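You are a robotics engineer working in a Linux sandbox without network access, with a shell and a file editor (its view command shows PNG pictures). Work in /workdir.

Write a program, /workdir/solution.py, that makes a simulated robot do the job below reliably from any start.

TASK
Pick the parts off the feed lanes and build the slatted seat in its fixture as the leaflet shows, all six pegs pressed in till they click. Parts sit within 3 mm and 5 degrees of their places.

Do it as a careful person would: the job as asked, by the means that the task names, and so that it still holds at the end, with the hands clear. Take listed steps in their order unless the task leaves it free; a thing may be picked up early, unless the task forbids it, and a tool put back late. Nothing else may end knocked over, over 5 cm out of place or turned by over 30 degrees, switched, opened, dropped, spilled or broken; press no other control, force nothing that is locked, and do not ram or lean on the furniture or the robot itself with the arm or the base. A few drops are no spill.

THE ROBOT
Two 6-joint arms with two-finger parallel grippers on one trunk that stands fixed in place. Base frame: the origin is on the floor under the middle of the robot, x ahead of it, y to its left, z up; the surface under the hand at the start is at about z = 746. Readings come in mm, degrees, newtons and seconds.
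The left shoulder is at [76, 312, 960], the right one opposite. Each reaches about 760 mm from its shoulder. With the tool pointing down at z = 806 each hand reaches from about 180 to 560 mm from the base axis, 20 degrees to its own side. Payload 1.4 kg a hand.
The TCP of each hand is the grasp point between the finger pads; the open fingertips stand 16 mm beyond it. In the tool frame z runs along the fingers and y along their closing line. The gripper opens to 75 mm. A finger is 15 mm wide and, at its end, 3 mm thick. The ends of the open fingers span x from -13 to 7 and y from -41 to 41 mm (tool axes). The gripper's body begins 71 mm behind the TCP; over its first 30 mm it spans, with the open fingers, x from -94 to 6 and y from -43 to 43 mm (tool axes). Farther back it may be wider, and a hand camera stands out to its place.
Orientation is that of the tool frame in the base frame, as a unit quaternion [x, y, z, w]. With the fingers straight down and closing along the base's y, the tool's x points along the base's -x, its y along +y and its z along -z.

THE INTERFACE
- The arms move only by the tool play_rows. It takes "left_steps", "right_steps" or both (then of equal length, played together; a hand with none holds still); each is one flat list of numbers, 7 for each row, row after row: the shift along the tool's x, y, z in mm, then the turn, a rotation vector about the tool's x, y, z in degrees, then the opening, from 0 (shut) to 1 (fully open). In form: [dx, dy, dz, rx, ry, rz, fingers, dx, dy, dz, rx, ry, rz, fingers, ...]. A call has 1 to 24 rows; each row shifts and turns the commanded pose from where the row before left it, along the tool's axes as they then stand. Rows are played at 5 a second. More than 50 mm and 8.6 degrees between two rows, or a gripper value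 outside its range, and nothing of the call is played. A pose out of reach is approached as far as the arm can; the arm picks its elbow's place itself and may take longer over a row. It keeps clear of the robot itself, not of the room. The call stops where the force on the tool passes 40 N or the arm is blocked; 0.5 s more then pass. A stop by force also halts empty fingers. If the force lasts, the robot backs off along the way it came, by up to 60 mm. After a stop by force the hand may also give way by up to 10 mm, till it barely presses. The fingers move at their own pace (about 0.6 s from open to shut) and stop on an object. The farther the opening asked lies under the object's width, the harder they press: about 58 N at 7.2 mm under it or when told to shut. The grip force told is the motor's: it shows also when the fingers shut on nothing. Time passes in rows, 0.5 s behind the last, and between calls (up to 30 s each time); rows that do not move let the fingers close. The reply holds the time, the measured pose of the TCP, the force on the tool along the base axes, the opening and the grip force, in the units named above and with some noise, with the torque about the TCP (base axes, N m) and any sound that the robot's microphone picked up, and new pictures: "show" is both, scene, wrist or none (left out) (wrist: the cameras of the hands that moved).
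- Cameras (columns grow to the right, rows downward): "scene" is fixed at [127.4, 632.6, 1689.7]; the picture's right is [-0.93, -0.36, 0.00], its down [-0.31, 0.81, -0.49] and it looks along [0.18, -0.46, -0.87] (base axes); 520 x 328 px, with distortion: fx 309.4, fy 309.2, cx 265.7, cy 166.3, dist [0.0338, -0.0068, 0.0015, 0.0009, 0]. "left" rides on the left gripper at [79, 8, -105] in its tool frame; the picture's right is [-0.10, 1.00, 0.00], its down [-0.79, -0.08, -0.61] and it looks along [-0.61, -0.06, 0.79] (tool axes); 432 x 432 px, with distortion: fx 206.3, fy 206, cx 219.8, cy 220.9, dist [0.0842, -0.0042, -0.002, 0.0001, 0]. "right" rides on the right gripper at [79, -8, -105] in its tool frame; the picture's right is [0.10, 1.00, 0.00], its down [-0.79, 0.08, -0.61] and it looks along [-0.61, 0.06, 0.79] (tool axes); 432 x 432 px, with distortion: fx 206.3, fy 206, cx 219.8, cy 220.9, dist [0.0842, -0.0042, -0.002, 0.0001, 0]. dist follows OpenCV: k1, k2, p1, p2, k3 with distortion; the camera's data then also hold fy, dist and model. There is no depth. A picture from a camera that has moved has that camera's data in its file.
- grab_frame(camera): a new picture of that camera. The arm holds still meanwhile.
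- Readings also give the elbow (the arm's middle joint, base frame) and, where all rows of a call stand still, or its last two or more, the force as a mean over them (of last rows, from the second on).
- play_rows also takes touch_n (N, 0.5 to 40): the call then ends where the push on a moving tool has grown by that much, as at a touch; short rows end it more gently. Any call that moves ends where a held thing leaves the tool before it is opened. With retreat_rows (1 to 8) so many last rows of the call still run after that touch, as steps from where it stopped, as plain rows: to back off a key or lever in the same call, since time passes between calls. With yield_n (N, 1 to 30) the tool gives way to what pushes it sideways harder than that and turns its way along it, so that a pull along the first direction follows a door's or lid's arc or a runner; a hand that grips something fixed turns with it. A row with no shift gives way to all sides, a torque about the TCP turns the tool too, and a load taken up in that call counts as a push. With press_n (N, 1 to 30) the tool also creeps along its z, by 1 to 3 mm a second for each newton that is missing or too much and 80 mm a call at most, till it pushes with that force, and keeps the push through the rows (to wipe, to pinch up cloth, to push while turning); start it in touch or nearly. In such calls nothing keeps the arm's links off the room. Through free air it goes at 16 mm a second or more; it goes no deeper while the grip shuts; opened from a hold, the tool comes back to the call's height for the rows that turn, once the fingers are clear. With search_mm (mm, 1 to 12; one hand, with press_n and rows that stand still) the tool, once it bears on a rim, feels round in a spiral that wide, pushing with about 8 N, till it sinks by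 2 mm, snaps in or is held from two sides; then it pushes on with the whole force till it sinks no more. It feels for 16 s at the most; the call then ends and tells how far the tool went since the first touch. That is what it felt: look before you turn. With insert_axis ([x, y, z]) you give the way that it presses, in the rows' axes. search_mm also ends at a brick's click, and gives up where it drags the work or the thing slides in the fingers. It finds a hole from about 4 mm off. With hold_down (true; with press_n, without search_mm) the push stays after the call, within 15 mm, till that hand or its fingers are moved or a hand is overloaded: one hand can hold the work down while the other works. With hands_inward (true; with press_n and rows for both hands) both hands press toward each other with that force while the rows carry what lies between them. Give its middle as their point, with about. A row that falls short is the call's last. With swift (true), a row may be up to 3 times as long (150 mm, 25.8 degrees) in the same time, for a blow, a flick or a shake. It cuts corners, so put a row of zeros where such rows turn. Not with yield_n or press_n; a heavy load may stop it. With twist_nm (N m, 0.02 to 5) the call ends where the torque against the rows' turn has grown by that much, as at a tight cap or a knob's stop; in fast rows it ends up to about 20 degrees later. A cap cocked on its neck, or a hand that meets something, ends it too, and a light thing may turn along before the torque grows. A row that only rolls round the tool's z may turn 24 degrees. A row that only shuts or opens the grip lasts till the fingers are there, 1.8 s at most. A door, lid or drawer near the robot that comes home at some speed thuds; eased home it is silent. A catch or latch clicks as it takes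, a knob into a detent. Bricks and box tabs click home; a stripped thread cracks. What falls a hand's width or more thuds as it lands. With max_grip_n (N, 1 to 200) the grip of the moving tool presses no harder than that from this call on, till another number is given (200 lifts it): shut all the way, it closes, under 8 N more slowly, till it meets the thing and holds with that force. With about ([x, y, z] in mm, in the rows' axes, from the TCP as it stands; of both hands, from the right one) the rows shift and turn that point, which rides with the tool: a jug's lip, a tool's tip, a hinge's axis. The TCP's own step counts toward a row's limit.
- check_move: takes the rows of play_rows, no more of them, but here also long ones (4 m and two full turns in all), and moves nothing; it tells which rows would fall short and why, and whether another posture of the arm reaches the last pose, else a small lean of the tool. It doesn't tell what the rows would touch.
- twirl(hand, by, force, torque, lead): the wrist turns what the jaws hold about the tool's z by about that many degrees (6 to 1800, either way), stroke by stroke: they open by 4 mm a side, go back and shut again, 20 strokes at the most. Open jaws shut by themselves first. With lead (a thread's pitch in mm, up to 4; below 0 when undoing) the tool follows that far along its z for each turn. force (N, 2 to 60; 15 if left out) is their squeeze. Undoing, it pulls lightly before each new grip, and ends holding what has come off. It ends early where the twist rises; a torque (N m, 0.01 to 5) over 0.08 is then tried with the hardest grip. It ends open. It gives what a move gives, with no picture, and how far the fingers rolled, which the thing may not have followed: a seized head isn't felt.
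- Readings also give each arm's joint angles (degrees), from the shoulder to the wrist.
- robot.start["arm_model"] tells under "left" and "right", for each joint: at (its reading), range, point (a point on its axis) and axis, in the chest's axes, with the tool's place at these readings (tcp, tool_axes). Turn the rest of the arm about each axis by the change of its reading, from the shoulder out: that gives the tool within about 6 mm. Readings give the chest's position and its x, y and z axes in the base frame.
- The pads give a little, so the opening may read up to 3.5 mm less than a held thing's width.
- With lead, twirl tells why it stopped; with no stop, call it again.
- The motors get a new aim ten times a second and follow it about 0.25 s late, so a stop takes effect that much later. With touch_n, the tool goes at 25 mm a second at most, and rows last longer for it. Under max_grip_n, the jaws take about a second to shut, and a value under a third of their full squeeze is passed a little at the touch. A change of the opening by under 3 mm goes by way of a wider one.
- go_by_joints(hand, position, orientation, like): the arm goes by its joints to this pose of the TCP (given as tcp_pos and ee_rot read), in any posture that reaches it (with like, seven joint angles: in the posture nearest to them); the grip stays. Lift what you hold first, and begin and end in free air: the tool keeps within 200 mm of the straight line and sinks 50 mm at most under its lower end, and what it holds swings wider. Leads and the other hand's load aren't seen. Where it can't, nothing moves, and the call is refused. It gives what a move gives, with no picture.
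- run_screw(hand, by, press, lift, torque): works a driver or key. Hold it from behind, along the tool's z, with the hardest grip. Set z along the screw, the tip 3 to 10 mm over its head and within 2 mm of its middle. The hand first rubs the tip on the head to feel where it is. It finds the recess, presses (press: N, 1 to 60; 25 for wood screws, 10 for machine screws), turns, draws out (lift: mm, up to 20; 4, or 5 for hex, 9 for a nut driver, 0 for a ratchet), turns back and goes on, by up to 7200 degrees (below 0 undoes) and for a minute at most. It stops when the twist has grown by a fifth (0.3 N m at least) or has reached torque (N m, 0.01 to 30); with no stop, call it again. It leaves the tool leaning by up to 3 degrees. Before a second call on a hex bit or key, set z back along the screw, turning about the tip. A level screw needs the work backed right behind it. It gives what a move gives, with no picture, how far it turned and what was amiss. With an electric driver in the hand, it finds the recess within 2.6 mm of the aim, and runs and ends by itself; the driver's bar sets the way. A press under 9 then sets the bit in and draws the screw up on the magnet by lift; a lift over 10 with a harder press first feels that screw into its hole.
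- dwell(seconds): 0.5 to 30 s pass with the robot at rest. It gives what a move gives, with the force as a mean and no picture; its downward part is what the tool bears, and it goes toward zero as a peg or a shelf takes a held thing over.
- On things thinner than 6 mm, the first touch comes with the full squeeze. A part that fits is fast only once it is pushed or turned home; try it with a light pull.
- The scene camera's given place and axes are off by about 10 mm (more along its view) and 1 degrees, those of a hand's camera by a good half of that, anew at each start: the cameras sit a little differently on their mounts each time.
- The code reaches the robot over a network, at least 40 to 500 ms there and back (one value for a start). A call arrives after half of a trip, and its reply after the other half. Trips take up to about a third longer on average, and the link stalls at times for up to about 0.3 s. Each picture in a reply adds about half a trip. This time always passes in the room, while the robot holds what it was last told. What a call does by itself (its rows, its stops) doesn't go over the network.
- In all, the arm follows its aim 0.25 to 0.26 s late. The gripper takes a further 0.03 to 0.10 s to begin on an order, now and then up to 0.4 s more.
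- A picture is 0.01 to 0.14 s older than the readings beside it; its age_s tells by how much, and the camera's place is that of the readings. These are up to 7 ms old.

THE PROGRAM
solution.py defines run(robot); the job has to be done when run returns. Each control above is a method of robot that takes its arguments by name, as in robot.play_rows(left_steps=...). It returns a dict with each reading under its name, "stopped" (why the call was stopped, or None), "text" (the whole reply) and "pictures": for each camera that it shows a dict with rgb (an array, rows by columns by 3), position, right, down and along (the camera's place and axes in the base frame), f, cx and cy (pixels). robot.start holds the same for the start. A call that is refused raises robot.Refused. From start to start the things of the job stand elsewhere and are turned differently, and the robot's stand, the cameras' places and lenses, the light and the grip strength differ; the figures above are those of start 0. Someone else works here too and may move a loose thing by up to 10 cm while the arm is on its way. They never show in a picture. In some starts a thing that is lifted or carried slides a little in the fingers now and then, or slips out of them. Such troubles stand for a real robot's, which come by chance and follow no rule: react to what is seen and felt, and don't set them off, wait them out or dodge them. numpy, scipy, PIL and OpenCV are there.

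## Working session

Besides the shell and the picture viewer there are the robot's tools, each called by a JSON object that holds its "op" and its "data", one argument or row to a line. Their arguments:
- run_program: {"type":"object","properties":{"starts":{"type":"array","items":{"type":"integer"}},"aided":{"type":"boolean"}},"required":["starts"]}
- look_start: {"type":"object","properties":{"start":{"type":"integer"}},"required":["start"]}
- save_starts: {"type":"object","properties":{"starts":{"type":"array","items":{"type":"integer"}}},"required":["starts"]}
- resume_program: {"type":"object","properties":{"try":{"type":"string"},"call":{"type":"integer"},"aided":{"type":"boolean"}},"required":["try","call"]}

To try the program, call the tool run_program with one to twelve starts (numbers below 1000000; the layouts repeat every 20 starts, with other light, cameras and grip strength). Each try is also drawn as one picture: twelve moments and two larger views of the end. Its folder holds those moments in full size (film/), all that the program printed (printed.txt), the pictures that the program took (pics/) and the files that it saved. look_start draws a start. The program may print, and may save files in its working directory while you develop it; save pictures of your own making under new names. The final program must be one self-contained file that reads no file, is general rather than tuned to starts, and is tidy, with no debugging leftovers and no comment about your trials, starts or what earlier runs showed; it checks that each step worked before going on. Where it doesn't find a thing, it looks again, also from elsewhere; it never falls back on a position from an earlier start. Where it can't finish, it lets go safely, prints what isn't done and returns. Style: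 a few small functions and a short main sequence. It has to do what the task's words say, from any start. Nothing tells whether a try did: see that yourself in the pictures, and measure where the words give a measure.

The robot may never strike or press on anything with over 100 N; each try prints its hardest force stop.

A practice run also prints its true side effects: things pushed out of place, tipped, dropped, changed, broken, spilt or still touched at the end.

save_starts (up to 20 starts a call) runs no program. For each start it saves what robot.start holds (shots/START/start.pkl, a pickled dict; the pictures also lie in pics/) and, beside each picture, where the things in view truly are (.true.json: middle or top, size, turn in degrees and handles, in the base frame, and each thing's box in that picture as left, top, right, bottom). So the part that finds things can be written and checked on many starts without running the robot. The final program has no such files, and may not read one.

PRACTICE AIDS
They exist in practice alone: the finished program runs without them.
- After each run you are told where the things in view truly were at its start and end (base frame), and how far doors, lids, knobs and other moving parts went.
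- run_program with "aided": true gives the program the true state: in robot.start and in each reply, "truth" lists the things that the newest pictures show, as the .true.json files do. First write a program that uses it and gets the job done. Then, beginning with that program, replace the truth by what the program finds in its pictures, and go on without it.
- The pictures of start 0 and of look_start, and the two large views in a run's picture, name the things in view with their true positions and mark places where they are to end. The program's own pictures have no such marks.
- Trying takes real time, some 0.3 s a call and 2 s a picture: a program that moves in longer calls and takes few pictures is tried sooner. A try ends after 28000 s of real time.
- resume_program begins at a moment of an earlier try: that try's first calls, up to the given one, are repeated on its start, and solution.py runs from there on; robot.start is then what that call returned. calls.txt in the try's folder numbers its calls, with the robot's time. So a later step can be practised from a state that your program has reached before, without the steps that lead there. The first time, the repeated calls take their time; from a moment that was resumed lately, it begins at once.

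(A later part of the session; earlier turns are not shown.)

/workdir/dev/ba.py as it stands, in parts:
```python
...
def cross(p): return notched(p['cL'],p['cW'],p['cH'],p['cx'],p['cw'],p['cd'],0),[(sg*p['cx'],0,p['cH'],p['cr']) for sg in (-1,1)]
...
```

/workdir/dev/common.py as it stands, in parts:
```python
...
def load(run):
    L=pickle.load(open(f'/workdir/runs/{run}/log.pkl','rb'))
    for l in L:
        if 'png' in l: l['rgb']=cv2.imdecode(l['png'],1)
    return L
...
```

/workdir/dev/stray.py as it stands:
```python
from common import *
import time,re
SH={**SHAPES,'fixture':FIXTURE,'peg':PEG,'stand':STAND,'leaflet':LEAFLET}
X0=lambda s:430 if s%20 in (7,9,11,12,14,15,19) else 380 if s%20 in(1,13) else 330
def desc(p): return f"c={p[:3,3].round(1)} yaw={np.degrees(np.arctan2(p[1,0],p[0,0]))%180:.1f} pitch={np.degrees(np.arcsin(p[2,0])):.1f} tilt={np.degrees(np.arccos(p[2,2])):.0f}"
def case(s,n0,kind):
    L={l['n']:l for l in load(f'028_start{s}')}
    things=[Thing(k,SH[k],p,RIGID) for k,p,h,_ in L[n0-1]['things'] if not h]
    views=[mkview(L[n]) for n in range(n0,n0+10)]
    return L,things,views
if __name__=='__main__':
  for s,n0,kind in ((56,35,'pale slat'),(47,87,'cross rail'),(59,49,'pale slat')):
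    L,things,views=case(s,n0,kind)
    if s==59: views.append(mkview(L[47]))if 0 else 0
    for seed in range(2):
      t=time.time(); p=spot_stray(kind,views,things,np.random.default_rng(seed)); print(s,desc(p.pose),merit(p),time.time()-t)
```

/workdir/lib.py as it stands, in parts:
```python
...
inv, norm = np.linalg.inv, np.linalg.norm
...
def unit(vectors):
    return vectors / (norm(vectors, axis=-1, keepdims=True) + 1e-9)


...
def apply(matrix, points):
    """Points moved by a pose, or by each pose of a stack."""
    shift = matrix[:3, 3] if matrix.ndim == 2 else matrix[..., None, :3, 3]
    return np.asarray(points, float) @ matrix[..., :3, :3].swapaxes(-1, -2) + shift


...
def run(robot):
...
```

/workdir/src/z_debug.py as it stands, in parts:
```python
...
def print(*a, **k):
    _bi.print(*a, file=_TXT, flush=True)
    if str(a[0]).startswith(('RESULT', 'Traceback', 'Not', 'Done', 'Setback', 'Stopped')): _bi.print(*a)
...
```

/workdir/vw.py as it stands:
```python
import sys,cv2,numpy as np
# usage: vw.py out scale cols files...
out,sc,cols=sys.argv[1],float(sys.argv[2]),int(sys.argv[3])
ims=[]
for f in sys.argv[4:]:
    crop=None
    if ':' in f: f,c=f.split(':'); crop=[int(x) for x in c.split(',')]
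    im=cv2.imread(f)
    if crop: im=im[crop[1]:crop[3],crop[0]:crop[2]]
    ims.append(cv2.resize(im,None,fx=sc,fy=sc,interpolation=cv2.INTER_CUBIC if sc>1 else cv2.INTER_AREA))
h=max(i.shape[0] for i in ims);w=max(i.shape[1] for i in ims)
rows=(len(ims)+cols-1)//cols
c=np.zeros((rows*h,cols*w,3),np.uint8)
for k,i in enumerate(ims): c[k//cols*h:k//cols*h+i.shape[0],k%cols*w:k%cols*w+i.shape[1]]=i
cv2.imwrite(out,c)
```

```bash
cd /workdir; d=runs/034_start416; python3 vw.py /tmp/a.png 1.6 3 $d/look148.jpg:230,230,630,630 $d/look150.jpg:230,230,630,630 $d/look151.jpg:230,230,630,630 $d/look156.jpg:230,230,630,630 $d/look157.jpg:230,230,630,630 $d/look111.jpg:230,130,630,530; cd dev; cat > tq.py <<'E'
from stray import *
import glob
def held_errors(run):
    s=int(run.split('start')[1]); o=np.array([X0(s),50,750]); out=[]; prev=-9
    for l in pickle.load(open(f'/workdir/runs/{run}/log.pkl','rb')):
        h=[t for t in l['things'] if t[2] and t[0]=='peg']
        T=[t for t in l['truth'] or [] if t['name']=='brown peg']
        if not h or not T: continue
        p=l['pose']@h[0][1]; c=apply(p,[0,0,-17.5]); t=min(T,key=lambda t:norm(t['centre']-o-c)); e=c-(t['centre']-o)
        if l['n']!=prev+1: out.append([])
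        prev=l['n']; ray=unit(c-l['pose'][:3,3]); side=unit(np.cross([0,0,1],ray)); up=np.cross(ray,side)
        out[-1].append((l['n'],np.degrees(np.arccos(-ray@p[:3,2])),e@ray,e@up,e@side,t['tilt'],np.degrees(np.arccos(p[2,2])),norm(c-l['pose'][:3,3]),h[0][3]))
    return out
if __name__=='__main__':
  for d in sorted(glob.glob(f'/workdir/runs/{sys.argv[1]}_start*')):
    for seq in held_errors(d.split('/')[-1]):
        print(d[-3:],'%3d th%.0f'%seq[0][:2],' | '.join('%4.1f %4.1f d%.1f'%(q[2],q[3],q[7]-seq[0][7]) for q in seq[:9]))
E
python3 tq.py 034 | sort -k3 | cut -c1-190
```

```text
417 111 th29  0.4 -0.3 d0.0 |  0.0  0.8 d0.5 |  0.4  0.7 d0.9 |  0.7  0.5 d1.0
408 125 th30 -0.1  0.6 d0.0 |  2.4 -0.1 d0.0 |  2.4  0.4 d-0.1 |  2.2 -0.1 d-0.1
408 107 th32  0.6  0.2 d0.0 |  0.8  1.1 d0.4 |  1.0  0.4 d0.4 |  1.0  0.2 d0.4
417 129 th33 -1.0 -0.4 d0.0 | -0.5 -0.3 d0.2 |  0.2  0.5 d0.5 | -0.8  0.5 d0.5
408 116 th38 -0.0 -0.3 d0.0 |  0.1 -0.4 d0.2 |  1.1 -0.5 d0.4 |  1.0  0.1 d0.4
416 104 th41 -0.6  0.7 d0.0 |  0.8 -0.3 d-0.1 |  0.5  0.4 d-0.3 |  0.7 -0.2 d-0.2
416  95 th41 -0.7  0.6 d0.0 |  2.0  0.1 d-0.2 |  0.8 -0.2 d-0.5 |  1.6 -0.0 d-0.7
417 120 th43 -1.9  0.8 d0.0 |  0.1 -0.4 d0.1 |  0.5 -0.1 d0.3 |  0.7 -0.3 d0.2
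419 153 th46 -1.7 -0.1 d0.0 | -0.3 -0.9 d0.2 | -0.1 -0.5 d0.4 | -0.2 -0.5 d0.4
417 138 th47  1.4 -0.9 d0.0 | -0.6  0.4 d0.2 |  0.2  0.1 d0.6 | -0.3 -0.2 d0.4
401 175 th47 -0.1  0.9 d0.0 | -0.1  0.4 d0.1 |  0.0  0.6 d0.2 |  0.3  0.1 d0.1
401 139 th48  0.5  0.1 d0.0 | -0.3 -0.5 d0.2 | -0.1 -0.2 d0.4 |  0.7 -0.4 d0.3
419 115 th49  0.9 -0.8 d0.0 |  1.3 -0.5 d-0.1 |  0.7 -0.2 d-0.2 |  0.7  0.0 d-0.4
408 134 th50 -0.5 -0.5 d0.0 | -0.9 -0.1 d0.1 | -0.7  0.1 d0.5 | -0.7 -0.2 d0.3
413 115 th50 -0.8  0.7 d0.0 | -0.3  0.8 d-0.0 | -0.1  0.4 d0.1 | -0.3  0.3 d0.1
401 148 th51  0.6 -0.3 d0.0 |  1.3 -0.6 d0.3 |  1.5  0.4 d0.7 |  1.2 -0.2 d0.6
413 124 th51 -1.3 -0.5 d0.0 | -0.3 -0.1 d0.2 |  0.1  0.4 d0.5 |  0.3 -0.5 d0.4
417 147 th52  0.8  0.8 d0.0 |  0.9 -0.3 d0.1 |  1.1 -0.5 d0.3 |  0.7 -0.7 d0.2
409 107 th56 -0.2 -0.6 d0.0 | -0.1 -0.2 d0.3 |  0.1 -0.7 d0.2 | -0.8 -0.6 d-0.0
401 157 th57  0.2 -0.4 d0.0 | -0.2 -0.5 d-0.0 | -0.5 -1.0 d-0.0 | -0.6 -0.9 d-0.2
412 128 th57  0.7 -0.7 d0.0 |  0.6 -0.4 d-0.1 |  0.4 -0.5 d-0.3 |  0.5 -0.5 d-0.4
419 104 th57 -0.8 -0.8 d0.0 | -0.4 -0.8 d-0.0 | -0.5 -0.1 d0.1 | -0.8 -0.1 d0.0 | -0.2  0.4 d0.1 | -0.2 -0.3 d0.1
414 137 th57 -1.6 -0.4 d0.0 | -1.4 -0.3 d0.6 | -0.4 -0.3 d0.8 | -0.7 -0.8 d0.8
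416 148 th58 -0.6 -0.6 d0.0 | -1.9 -0.7 d-0.2 | -2.0 -0.3 d-0.3 | -0.7 -1.3 d-0.5 | -2.9 -0.6 d-0.6 | -0.5 -1.1 d-0.8 | -3.4 -0.8 d-1.0 | -0.6 -0.9 d-1.2 | -3.0 -0.2 d-1.3
411  88 th58 -1.5 -0.4 d0.0 | -0.3 -0.4 d0.1 | -0.7 -0.6 d-0.0 | -0.6 -0.8 d-0.2
408 143 th59  0.1 -0.5 d0.0 |  0.1 -0.0 d0.2 | -0.2 -0.4 d0.4 |  0.2 -0.6 d0.3
415 130 th59  0.2 -0.2 d0.0 |  1.4 -0.2 d-0.3 |  1.4 -0.3 d-0.5 |  1.2 -0.5 d-0.7
416 137 th59 -0.2  0.2 d0.0 | -1.5 -0.3 d-0.0 | -0.3 -0.4 d-0.1 |  0.3 -0.1 d-0.2 | -0.0 -0.3 d-0.5 | -0.0 -0.6 d-0.5
416 128 th59 -0.2  0.4 d0.0 |  0.2 -0.5 d-0.1 |  0.3  0.2 d-0.3 |  0.2  0.2 d-0.4
414  90 th59 -0.2 -0.7 d0.0 | -0.5 -0.7 d0.1 | -0.4 -0.9 d0.2 |  0.1 -0.8 d0.1
401 166 th60  0.1 -0.8 d0.0 |  2.0 -0.7 d0.8 |  1.5 -0.9 d1.1 |  1.5 -0.4 d1.2
413 153 th60  0.3 -0.7 d0.0 |  0.3 -0.0 d0.2 |  0.0  0.1 d0.1 |  0.6  0.2 d0.0
413 142 th60 -1.0  0.0 d0.0 | -1.2 -0.2 d0.2 | -0.6 -0.2 d0.5 | -0.5 -0.5 d0.5 | -0.4 -0.2 d0.5 | -0.1 -0.7 d0.4
415  91 th60 -1.5 -0.1 d0.0 | -1.0 -0.9 d0.3 |  0.2 -0.7 d0.7 | -0.5 -0.1 d0.4
413 133 th60 -1.5 -0.5 d0.0 | -0.8  0.3 d0.1 |  0.1 -0.5 d0.3 | -0.2 -0.1 d0.2
409 153 th61 -2.2 -0.9 d0.0 | -2.2 -0.7 d0.3 | -2.5 -0.9 d0.5 | -2.1 -0.6 d0.7 | -2.3  0.1 d0.8 | -2.0 -0.3 d0.6
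409 125 th62  0.5  0.4 d0.0 |  0.5  0.3 d-0.0 |  0.6 -0.3 d-0.1 | -1.5 -0.5 d-0.3
417 156 th62  0.9  0.1 d0.0 |  0.6 -0.3 d-0.3 |  0.4 -0.2 d-0.2 |  0.5 -0.4 d-0.4
413  25 th62  4.9  0.0 d0.0 |  4.5  0.4 d-0.1
409 135 th62 -0.1 -0.5 d0.0 |  0.7 -0.3 d0.1 |  0.1 -0.4 d0.1 |  0.5 -0.0 d0.0
407 138 th62 -0.3 -0.5 d0.0 | -1.2 -1.1 d0.4 | -1.2 -1.0 d0.2 | -1.0 -1.0 d0.1
409 116 th62 -0.8 -0.3 d0.0 | -1.7 -0.9 d0.2 | -1.8 -0.1 d0.3 | -1.5 -1.1 d0.1
414  99 th62 -1.1  0.2 d0.0 | -1.1  0.1 d0.1 | -0.8 -0.7 d0.1 | -1.0 -0.4 d0.0
419 133 th62 -1.2 -0.0 d0.0 | -1.1  0.2 d0.0 | -1.0  0.2 d-0.0 | -1.4 -0.6 d-0.2
419 124 th62 -1.6 -0.4 d0.0 | -0.8 -0.1 d0.3 | -1.0 -0.7 d0.5 | -1.1 -0.3 d0.5
408 152 th63 -0.3 -1.3 d0.0 | -0.2 -0.6 d0.0 |  0.1 -0.7 d0.0 |  0.1 -0.8 d-0.2
412  90 th63 -0.6  0.2 d0.0 | -0.2 -0.9 d-0.2 | -0.6 -1.2 d-0.2 |  0.6 -0.5 d-0.3
412 108 th63 -0.9 -0.1 d0.0 | -1.3 -0.2 d-0.1 | -0.9 -0.8 d-0.0 | -1.4  0.1 d-0.3 | -1.0 -0.2 d-0.3 | -0.3  0.1 d-0.4
411 106 th63 -1.2 -0.2 d0.0 | -0.9 -0.5 d0.5 | -0.9 -0.1 d0.7 | -0.7 -1.1 d0.7
411  97 th63 -1.3 -0.5 d0.0 | -1.4 -0.8 d0.1 | -1.2 -1.0 d0.1 | -0.3 -0.3 d-0.1
407 129 th63 -2.4 -0.4 d0.0 | -1.6 -0.1 d0.2 | -1.2 -0.6 d0.2 | -0.4 -0.4 d0.1
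412  99 th64  0.1 -0.3 d0.0 |  1.2 -0.7 d0.0 |  0.9 -0.8 d-0.0 |  0.9 -0.9 d-0.2
414 108 th64 -1.7 -0.7 d0.0 | -1.5 -1.3 d0.5 | -0.6 -0.6 d1.0 | -0.7 -0.3 d0.9
408  25 th65  1.1 -0.6 d0.0 |  0.7 -0.2 d-0.2
414 128 th67 -0.3 -0.0 d0.0 |  0.3 -0.3 d0.2 | -0.1 -0.1 d0.1 |  0.5 -0.6 d0.0
414 117 th67 -0.6 -0.4 d0.0 | -0.7 -0.2 d-0.1 | -0.7  0.1 d-0.1 | -2.1 -0.8 d-0.4 | -1.5 -0.8 d-0.6 | -1.2 -0.5 d-0.7
411 116 th68 -0.6 -0.7 d0.0 | -0.5 -0.8 d0.1 |  0.0 -0.2 d0.1 |  0.2 -0.1 d0.0
415 139 th69 -0.6 -0.2 d0.0 |  0.1 -0.7 d-0.1 |  0.2 -0.9 d-0.3 | -1.1  0.2 d-0.5 |  0.3 -0.3 d-0.7 | -0.8  0.1 d-0.8 | -0.8  0.0 d-1.1 |  0.3 -0.1 d-1.1
413 162 th69 -2.0 -0.9 d0.0 | -2.0 -0.7 d0.5 | -2.0 -0.5 d0.7 | -1.7 -1.0 d0.6
415 152 th70  0.4 -0.2 d0.0 |  0.4  0.0 d-0.0 | -0.2 -0.5 d-0.1 |  4.8 -0.0 d-0.2
411 140 th71  0.0 -0.5 d0.0 | -0.3 -0.5 d-0.9 | -1.9 -0.0 d-1.6 | -0.4 -0.2 d-1.5 | -1.6 -0.1 d-1.8 | -0.4 -0.8 d-1.7
401 184 th71 -0.2  0.2 d0.0 | -0.3 -0.4 d0.4 | -0.7 -0.1 d0.4 |  0.2 -0.7 d0.4
412 119 th71 -0.2 -0.3 d0.0 |  2.2 -0.8 d1.0 |  2.0 -0.8 d1.5 |  2.6 -1.1 d1.7
409 144 th71 -1.5 -0.7 d0.0 | -1.0 -0.1 d0.3 | -1.2 -0.6 d0.4 | -0.9 -1.5 d-1.2
419 142 th72 -1.7 -1.2 d0.0 | -2.8 -0.8 d0.8 | -1.5 -0.3 d1.3 | -2.4 -1.1 d1.4 | -0.8 -1.0 d1.6 | -0.6 -0.7 d1.6
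412 137 th74  0.8 -0.5 d0.0 |  1.5 -0.8 d0.2 |  1.5 -1.2 d0.5 |  1.8 -0.7 d0.4 |  2.1 -0.3 d0.3 |  3.3 -0.5 d0.2 |  2.2 -0.3 d-0.2 |  3.6 -1.3 d-0.3 |  0.4 -0.8 d-2.6
411 125 th88 -3.4 -0.9 d0.0 | -4.0 -0.1 d0.2 | -4.3  0.1 d0.3 | -9.8 -3.3 d0.6 | -3.5 -0.9 d0.7 | -3.4 -0.9 d1.0 | -2.4 -0.8 d0.9 | -9.7 -3.7 d0.9 | -2.8 -0.2 d0.8
```

View /tmp/a.png

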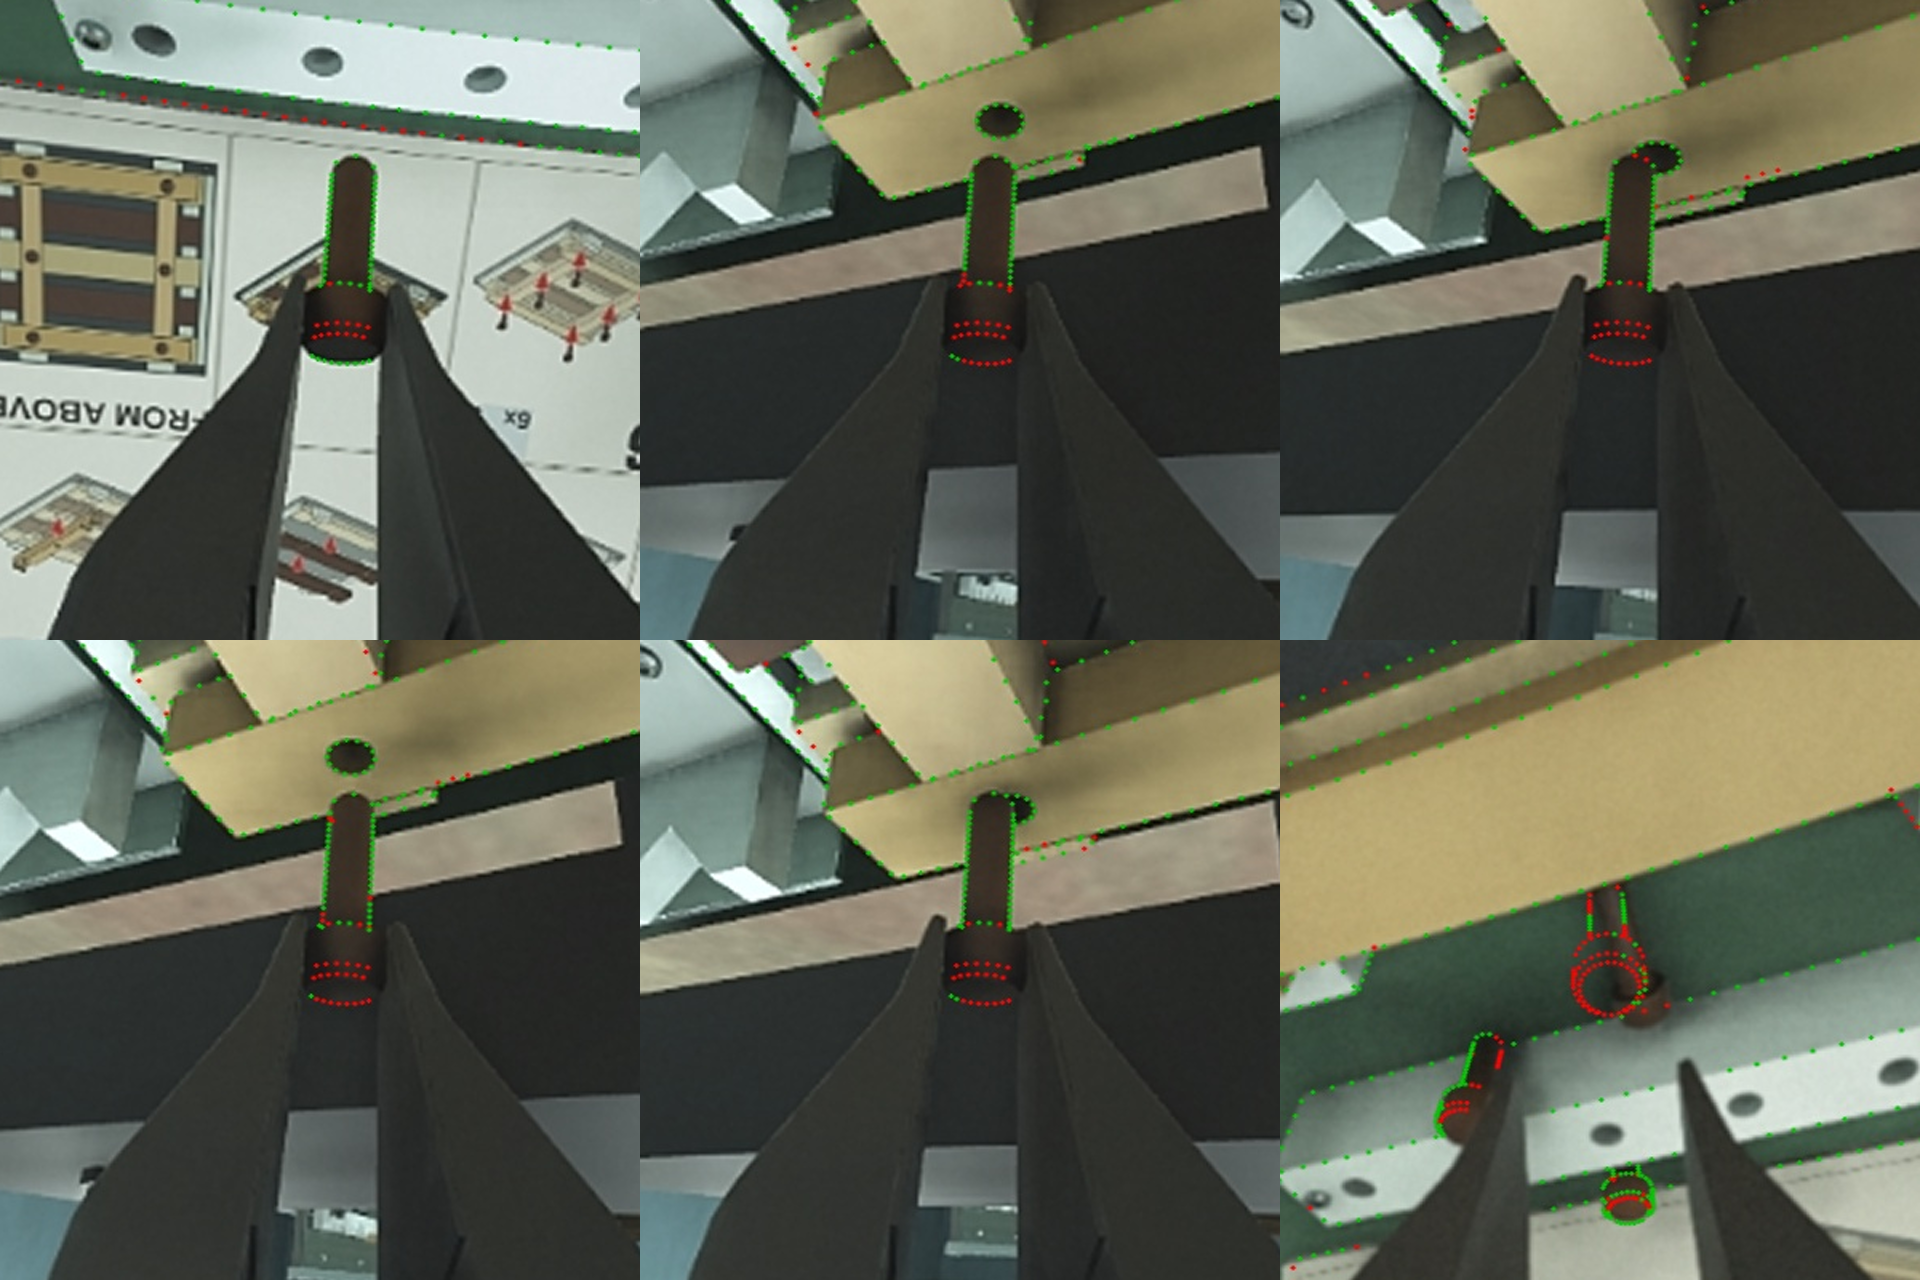

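```bash
cd /workdir && wc -l src/*.py && cat src/g_pegs.py
```

```text
  221 src/a_geom.py
  169 src/b_see.py
  272 src/c_arm.py
  465 src/d_survey.py
   72 src/e_hold.py
  256 src/f_parts.py
  219 src/g_pegs.py
   81 src/y_main.py
  127 src/z_debug.py
 1882 total


# ---------------------------------------------------------------- pegs

def tip_grip(lean):
    """A grip with the very fingertips, which then clear the rail when the peg is home."""
    tool = DOWN @ pose(ry=-lean)
    lowest = apply(tool, [FINGER_TIP[0], FINGER_BACK[0]])[:, 2].min()
    return pose(-apply(tool, [np.clip(lean / 6, -4, 4), 0, 16])[0], 0, -0.5 - lowest) @ tool


def peg_grip(lean, roll=0, aside=0, depth=9, along=0):
    return pose(z=-along) @ DOWN @ pose(ry=-lean) @ pose(rx=roll) @ pose(-aside, 0, -depth)


HEAD_GRIPS = grid((-45, -30, -10, 0, 10, 20, 30, 35, 40, 45, 50, 55, 60), (0, -15, 15, -30, 30), (0, -3, 3), (9, 12), [0])
GRIPS = np.vstack([HEAD_GRIPS, grid((-110, -90, -70, -55, -40, 70, 90, 110), (0, -15, 15), [0], (10, 13), (0, 18, 28))])
GRIP_POSES, FROM_SIDE = np.array([peg_grip(*grip) for grip in GRIPS]), np.arange(len(GRIPS)) >= len(HEAD_GRIPS)
GRIP_COSTS = (np.where(FROM_SIDE, 10, (GRIPS[:, 0] / 30) ** 2 + np.maximum(-GRIPS[:, 0], 0) / 6)
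              + abs(GRIPS[:, 1:4] - [0, 0, 9]) @ [1 / 6, 1 / 4, 1 / 3])
TIP_LEANS = np.arange(-20, 51, 5)
TIP_GRIPS = np.array([tip_grip(lean) for lean in TIP_LEANS])
TURNS = np.array([pose(rz=turn) for turn in range(0, 360, 10)])
PEG_OPENING = 32
ON_TABLE, IN_HOLE = spread(3, 3, 0.4, 0.4, 0.4, 0.01), spread(0.3, 0.3, 2, 0.5, 0.5, 0.01)
SINKS = poses(grid([0], [0], range(-20, 13, 2), *[[0]] * 3))
PEG_POINTS = grid([0], [0], (-40, -30, -20, -10, 0))


def pick_costs(cell, arm, peg):
    """What it costs to take the peg, for each turn about it and each grip."""
    tools = peg.pose @ TURNS[:, None] @ GRIP_POSES
    eyes = (raised(tools, 55) @ arm.mount)[..., :3, 3]
    unseen = hidden(np.vstack([STAND.boxes, FIXTURE.boxes]), peg.pose[:3, 3], eyes.reshape(-1, 3)).reshape(eyes.shape[:2])
    return awkwardness(arm, tools, PEG_OPENING, cell.things(peg)) + 2 * unseen + GRIP_COSTS + cell.doubt(len(TURNS), 1)


def next_peg(cell):
    """Share out the loose pegs to the free holes. Returns the easiest of those jobs: cost, arm, peg, tool pose, hole."""
    pegs, holes = cell.all("peg"), cell.free_slots("peg")
    seated = [hole @ TURNS[:, None] @ GRIP_POSES for hole in holes]
    to_seat = [[(strain(arm, tools, PEG_OPENING).min(0) + 100 * FROM_SIDE) for tools in seated] for arm in cell.arms]
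    costs = np.array([[pick_costs(cell, arm, peg) + np.array(seat)[:, None] for arm, seat in zip(cell.arms, to_seat)]
                      for peg in pegs]).swapaxes(1, 2)
    least = costs.min((2, 3, 4))
    peg, hole = min(zip(*linear_sum_assignment(least)), key=lambda job: least[job])
    arm, turn, grip = cheapest(costs[peg, hole])
    print("plan", least[linear_sum_assignment(least)], cell.arms[arm].name, twist(pegs[peg].pose), holes[hole][:2, 3], turn * 10, GRIPS[grip]) #D
    return least[peg, hole], cell.arms[arm], pegs[peg], TURNS[turn] @ GRIP_POSES[grip], holes[hole]


def above(tool, height):
    """The tool's pose on its way up, with no shift along the fingers' closing line."""
    return pose(*height * unit([0, 0, 1] - tool[:3, 1] * tool[2, 1])) @ tool


def look_at_peg(cell, arm, peg):
    """Look at a peg from near by, and make sure that it is still there. One in a hole may have sunk."""
    before, cov = peg.pose, peg.cov
    view = cell.look(arm, (5, 4, 3, 2, 1.5, 1))
    if peg in cell.placed and peg.support < 0.7:
        refind(view, peg, before @ SINKS, cov, cell.things(peg))
        view = cell.look(arm)
    print("peg at", twist(peg.pose), merit(peg)) #D
    if peg.samples > 25 and peg.support < 0.4 or head_missing(view, peg, cell.things(peg)):
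        cell.forget(peg)
        raise Failed("a peg is no longer where it was seen")


def close_on_peg(cell, arm, peg, grip, cov):
    """Come down on the peg, looking twice on the way, and shut the fingers on it."""
    make_way(cell, arm)
    arm.fingers = PEG_OPENING / 75
    if norm(twist(inv(arm.tool()) @ raised(peg.pose @ grip, 45))) > 30:
        travel(arm, peg.pose @ grip)
    for height in (55, 24):
        arm.settle(arm.within_reach(raised(peg.pose @ grip, height)), 2.5)
        peg.cov = cov if height > 50 else peg.cov + cov / 4
        look_at_peg(cell, arm, peg)
    arm.settle(above(peg.pose @ grip, 18), 1.5)
    arm.move(above(peg.pose @ grip, 8), speed=5)
    arm.settle(peg.pose @ grip, 0.8, most=5)
    arm.grip(0)
    print("opening", arm.opening) #D
    if not 5 < arm.opening < 23:
        cell.forget(peg)
        raise Failed("the fingers missed a peg")


def pick_peg(cell, arm, peg, grip):
    """Take a loose peg. If the pads meet it aslant, it swings about halfway into line with them."""
    head = peg.pose[:3, 3]
    stands = peg.pose[2, 2] > 0.98 and abs(head[2] - TABLE - 40) < 4 and room(head, cell.things(peg)) > 11.5
    if stands:
        peg.pose = pose(*head[:2], TABLE + 40)
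    close_on_peg(cell, arm, peg, grip, ON_TABLE if stands else PEG_SPREAD)
    held = inv(arm.tool()) @ peg.pose
    held[1, 3] = 0
    swing = np.degrees(np.cross(held[:3, 2], unit(held[:3, 2] * [1, 0.5, 1])))
    lift(cell, arm, peg, about(held[:3, 3], pose(0, 0, 0, *swing)) @ held, (0.7, 0.5, 0.7, 3, 1, 1))
    print("in hand", twist(arm.held() @ grip), merit(arm.load), stands) #D


def true_hole(cell, slot):
    """The slot of a peg, moved to where the hole in the uppermost part is seen to be."""
    holes = [apply(part.pose, [x, 0, 0]) for part in cell.placed if part.kind != "peg" for x in part.shape.holes]
    top = max((hole for hole in holes if norm(hole[:2] - slot[:2, 3]) < 10), key=lambda hole: hole[2])
    return pose(*top[:2], slot[2, 3])


def start_peg(cell, arm, slot):
    """Feel the held peg into its hole as far as it goes with ease, and let go of it.

    What the camera shows least well is how far off the tip is, so further tries are made nearer and farther.
    """
    costs = awkwardness(arm, arm.holding(raised(slot, 10) @ TURNS), 26, cell.things())
    turn = TURNS[(costs + cell.doubt(len(TURNS))).argmin()]
    at = lambda height: arm.holding(raised(true_hole(cell, slot), height) @ turn)
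    believed = lambda: twist(inv(true_hole(cell, slot) @ turn) @ arm.carried()) #D
    travel(arm, at(70))
    arm.settle(arm.within_reach(at(70)), 2)
    check_load(cell, arm)
    for farther in (0, -2, 2, -4.5):
        arm.settle(arm.within_reach(at(48)), 2)
        shift = pose(*farther * unit((check_load(cell, arm) - arm.tool() @ arm.mount)[:3, 3] * [1, 1, 0]))
        arm.settle(shift @ at(40), 0.7)
        print("hover", costs.min(), believed(), twist(arm.held())) #D
        _save(cell, "over hole") #D
        arm.heard = ""
        arm.play([], wait=2, free=False, press_n=15, search_mm=6, insert_axis=(-arm.tool()[2, :3]).tolist())
        print("pushed", believed(), arm.force) #D
        miss = (check_load(cell, arm) - true_hole(cell, slot))[:3, 3]
        print("felt", believed(), arm.force, miss) #D
        if miss[2] < 29 and norm(miss[:2]) < 8 or "snap" in arm.heard:
            release(arm, cell.placed, 45).clicked = "snap" in arm.heard
            return
        print("! peg not in", believed()) #D
        arm.move(raised(arm.tool(), 48 - miss[2]), speed=6)
    raise Failed("a peg does not go into its hole")


def press_peg(cell, peg):
    """Take the peg's head with the fingertips, and press till it clicks."""
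    slot = true_hole(cell, min(SLOTS["peg"], key=lambda slot: norm(slot - peg.pose)))
    for newtons in (22, 30, 30):
        peg.pose = pose(*slot[:2, 3], peg.pose[2, 3])
        tools = peg.pose @ TURNS[:, None] @ TIP_GRIPS
        costs = [awkwardness(arm, tools, PEG_OPENING, cell.things(peg)) + (TIP_LEANS / 30) ** 2 + cell.doubt(len(TURNS), 1)
                 + norm((tools - arm.tool()) * [1, 1, 1, 0.01], axis=(2, 3)) for arm in cell.arms]
        arm, turn, lean = cheapest(np.array(costs))
        print("press", np.min(costs), arm, turn * 10, TIP_LEANS[lean]) #D
        arm = cell.arms[arm]
        close_on_peg(cell, arm, peg, TURNS[turn] @ TIP_GRIPS[lean], IN_HOLE)
        held, arm.heard = inv(arm.tool()) @ peg.pose, ""
        if arm.play([raised(arm.reading, -depth) for depth in range(5, 111, 5)], touch_n=newtons):
            arm.relax()
        peg.pose, clicked = arm.tool() @ held, "snap" in arm.heard
        print("pressed", twist(inv(slot) @ peg.pose), arm.force, clicked) #D
        back_off(arm, 45)
        peg.pose, peg.cov = pose(*slot[:2, 3], max(peg.pose[2, 3], slot[2, 3])), IN_HOLE
        cell.look(arm)
        print("peg seen", twist(inv(slot) @ peg.pose), merit(peg)) #D
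        if clicked or newtons > 25 and (peg.pose - slot)[2, 3] < 0.7:
            peg.clicked = True
            return
        print("! no click") #D
    raise Failed("a peg does not click")


def resting_places(cell):
    """Free places for a peg, each with a cost: upright on the table, or lying in the fixture, but not on brown wood."""
    spots = [pose(x, y, TABLE + 40) for x, y in grid((178, 230, 260), range(-300, 401, 35))]
    spots += [pose(x, y, z, rz=turn) @ pose(ry=-84) for x, z in ((-58, 9), (0, 9), (58, 9), (0, 27))
              for y in (-30, 30) for turn in (90, 180, 270)]
    spots = np.array([spot for spot in spots if room(apply(raised(spot, 15), PEG_POINTS), cell.things()).min() > 11
                      and -1 < room(apply(spot, PEG_POINTS), cell.things())[0] < 6 and apart(spot, cell.all("peg"), 60)])
    later = spots[:, None] @ np.concatenate([TURNS[::3] @ peg_grip(lean, depth=12) for lean in (10, 35, 60)])
    costs = np.min([awkwardness(arm, later, PEG_OPENING, cell.things()) for arm in cell.arms], axis=(0, 2))
    return spots, costs


def put_down_peg(cell, arm, upright=False):
    """Put the held peg where its head can be taken with ease. To stand, its pose in the hand must be well known."""
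    spots, costs = resting_places(cell)
    costs += (10 if upright else -10) * (spots[:, 2, 2] < 0.9)
    goals = spots[:, None] @ TURNS
    costs = costs[:, None] + awkwardness(arm, arm.holding(goals), PEG_OPENING, cell.things())
    goal = goals[cheapest(costs + norm((goals - arm.tool())[..., :2, 3], axis=-1) / 200 + cell.doubt(len(spots), 1))]
    print("put down", costs.min(), twist(goal)) #D
    travel(arm, arm.holding(goal))
    arm.settle(arm.within_reach(arm.holding(raised(goal, 30))), 2)
    check_load(cell, arm)
    arm.settle(arm.holding(raised(goal, 9)), 1.5)
    arm.settle(arm.holding(raised(goal, 0.5)), 0.7)
    release(arm, [], 45)


def move_peg(cell, peg):
    """Take a peg that is in the way, or lies so that it cannot be brought into a hole, to a better place."""
    costs = np.array([pick_costs(cell, arm, peg) for arm in cell.arms])
    arm, turn, grip = cheapest(costs)
    print("move peg", costs.min(), arm, turn * 10, GRIPS[grip]) #D
    if costs.min() > 2 * TOO_AWKWARD:
        cell.forget(peg)
        raise Failed("a peg lies where the hands cannot take it")
    pick_peg(cell, cell.arms[arm], peg, TURNS[turn] @ GRIP_POSES[grip])
    put_down_peg(cell, cell.arms[arm], merit(cell.arms[arm].load) > 0.56)
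    take_stock(cell, cell.busy.tool())


def fit_peg(cell):
    cost, arm, peg, grip, slot = next_peg(cell)
    if cost > TOO_AWKWARD and peg.pose[2, 2] < 0.9:
        return move_peg(cell, peg)
    if cost > 2 * TOO_AWKWARD:
        raise Failed("a peg stands where the hands cannot take it")
    pick_peg(cell, arm, peg, grip)
    _trouble(cell, arm, slot) #D
    start_peg(cell, arm, slot)
```

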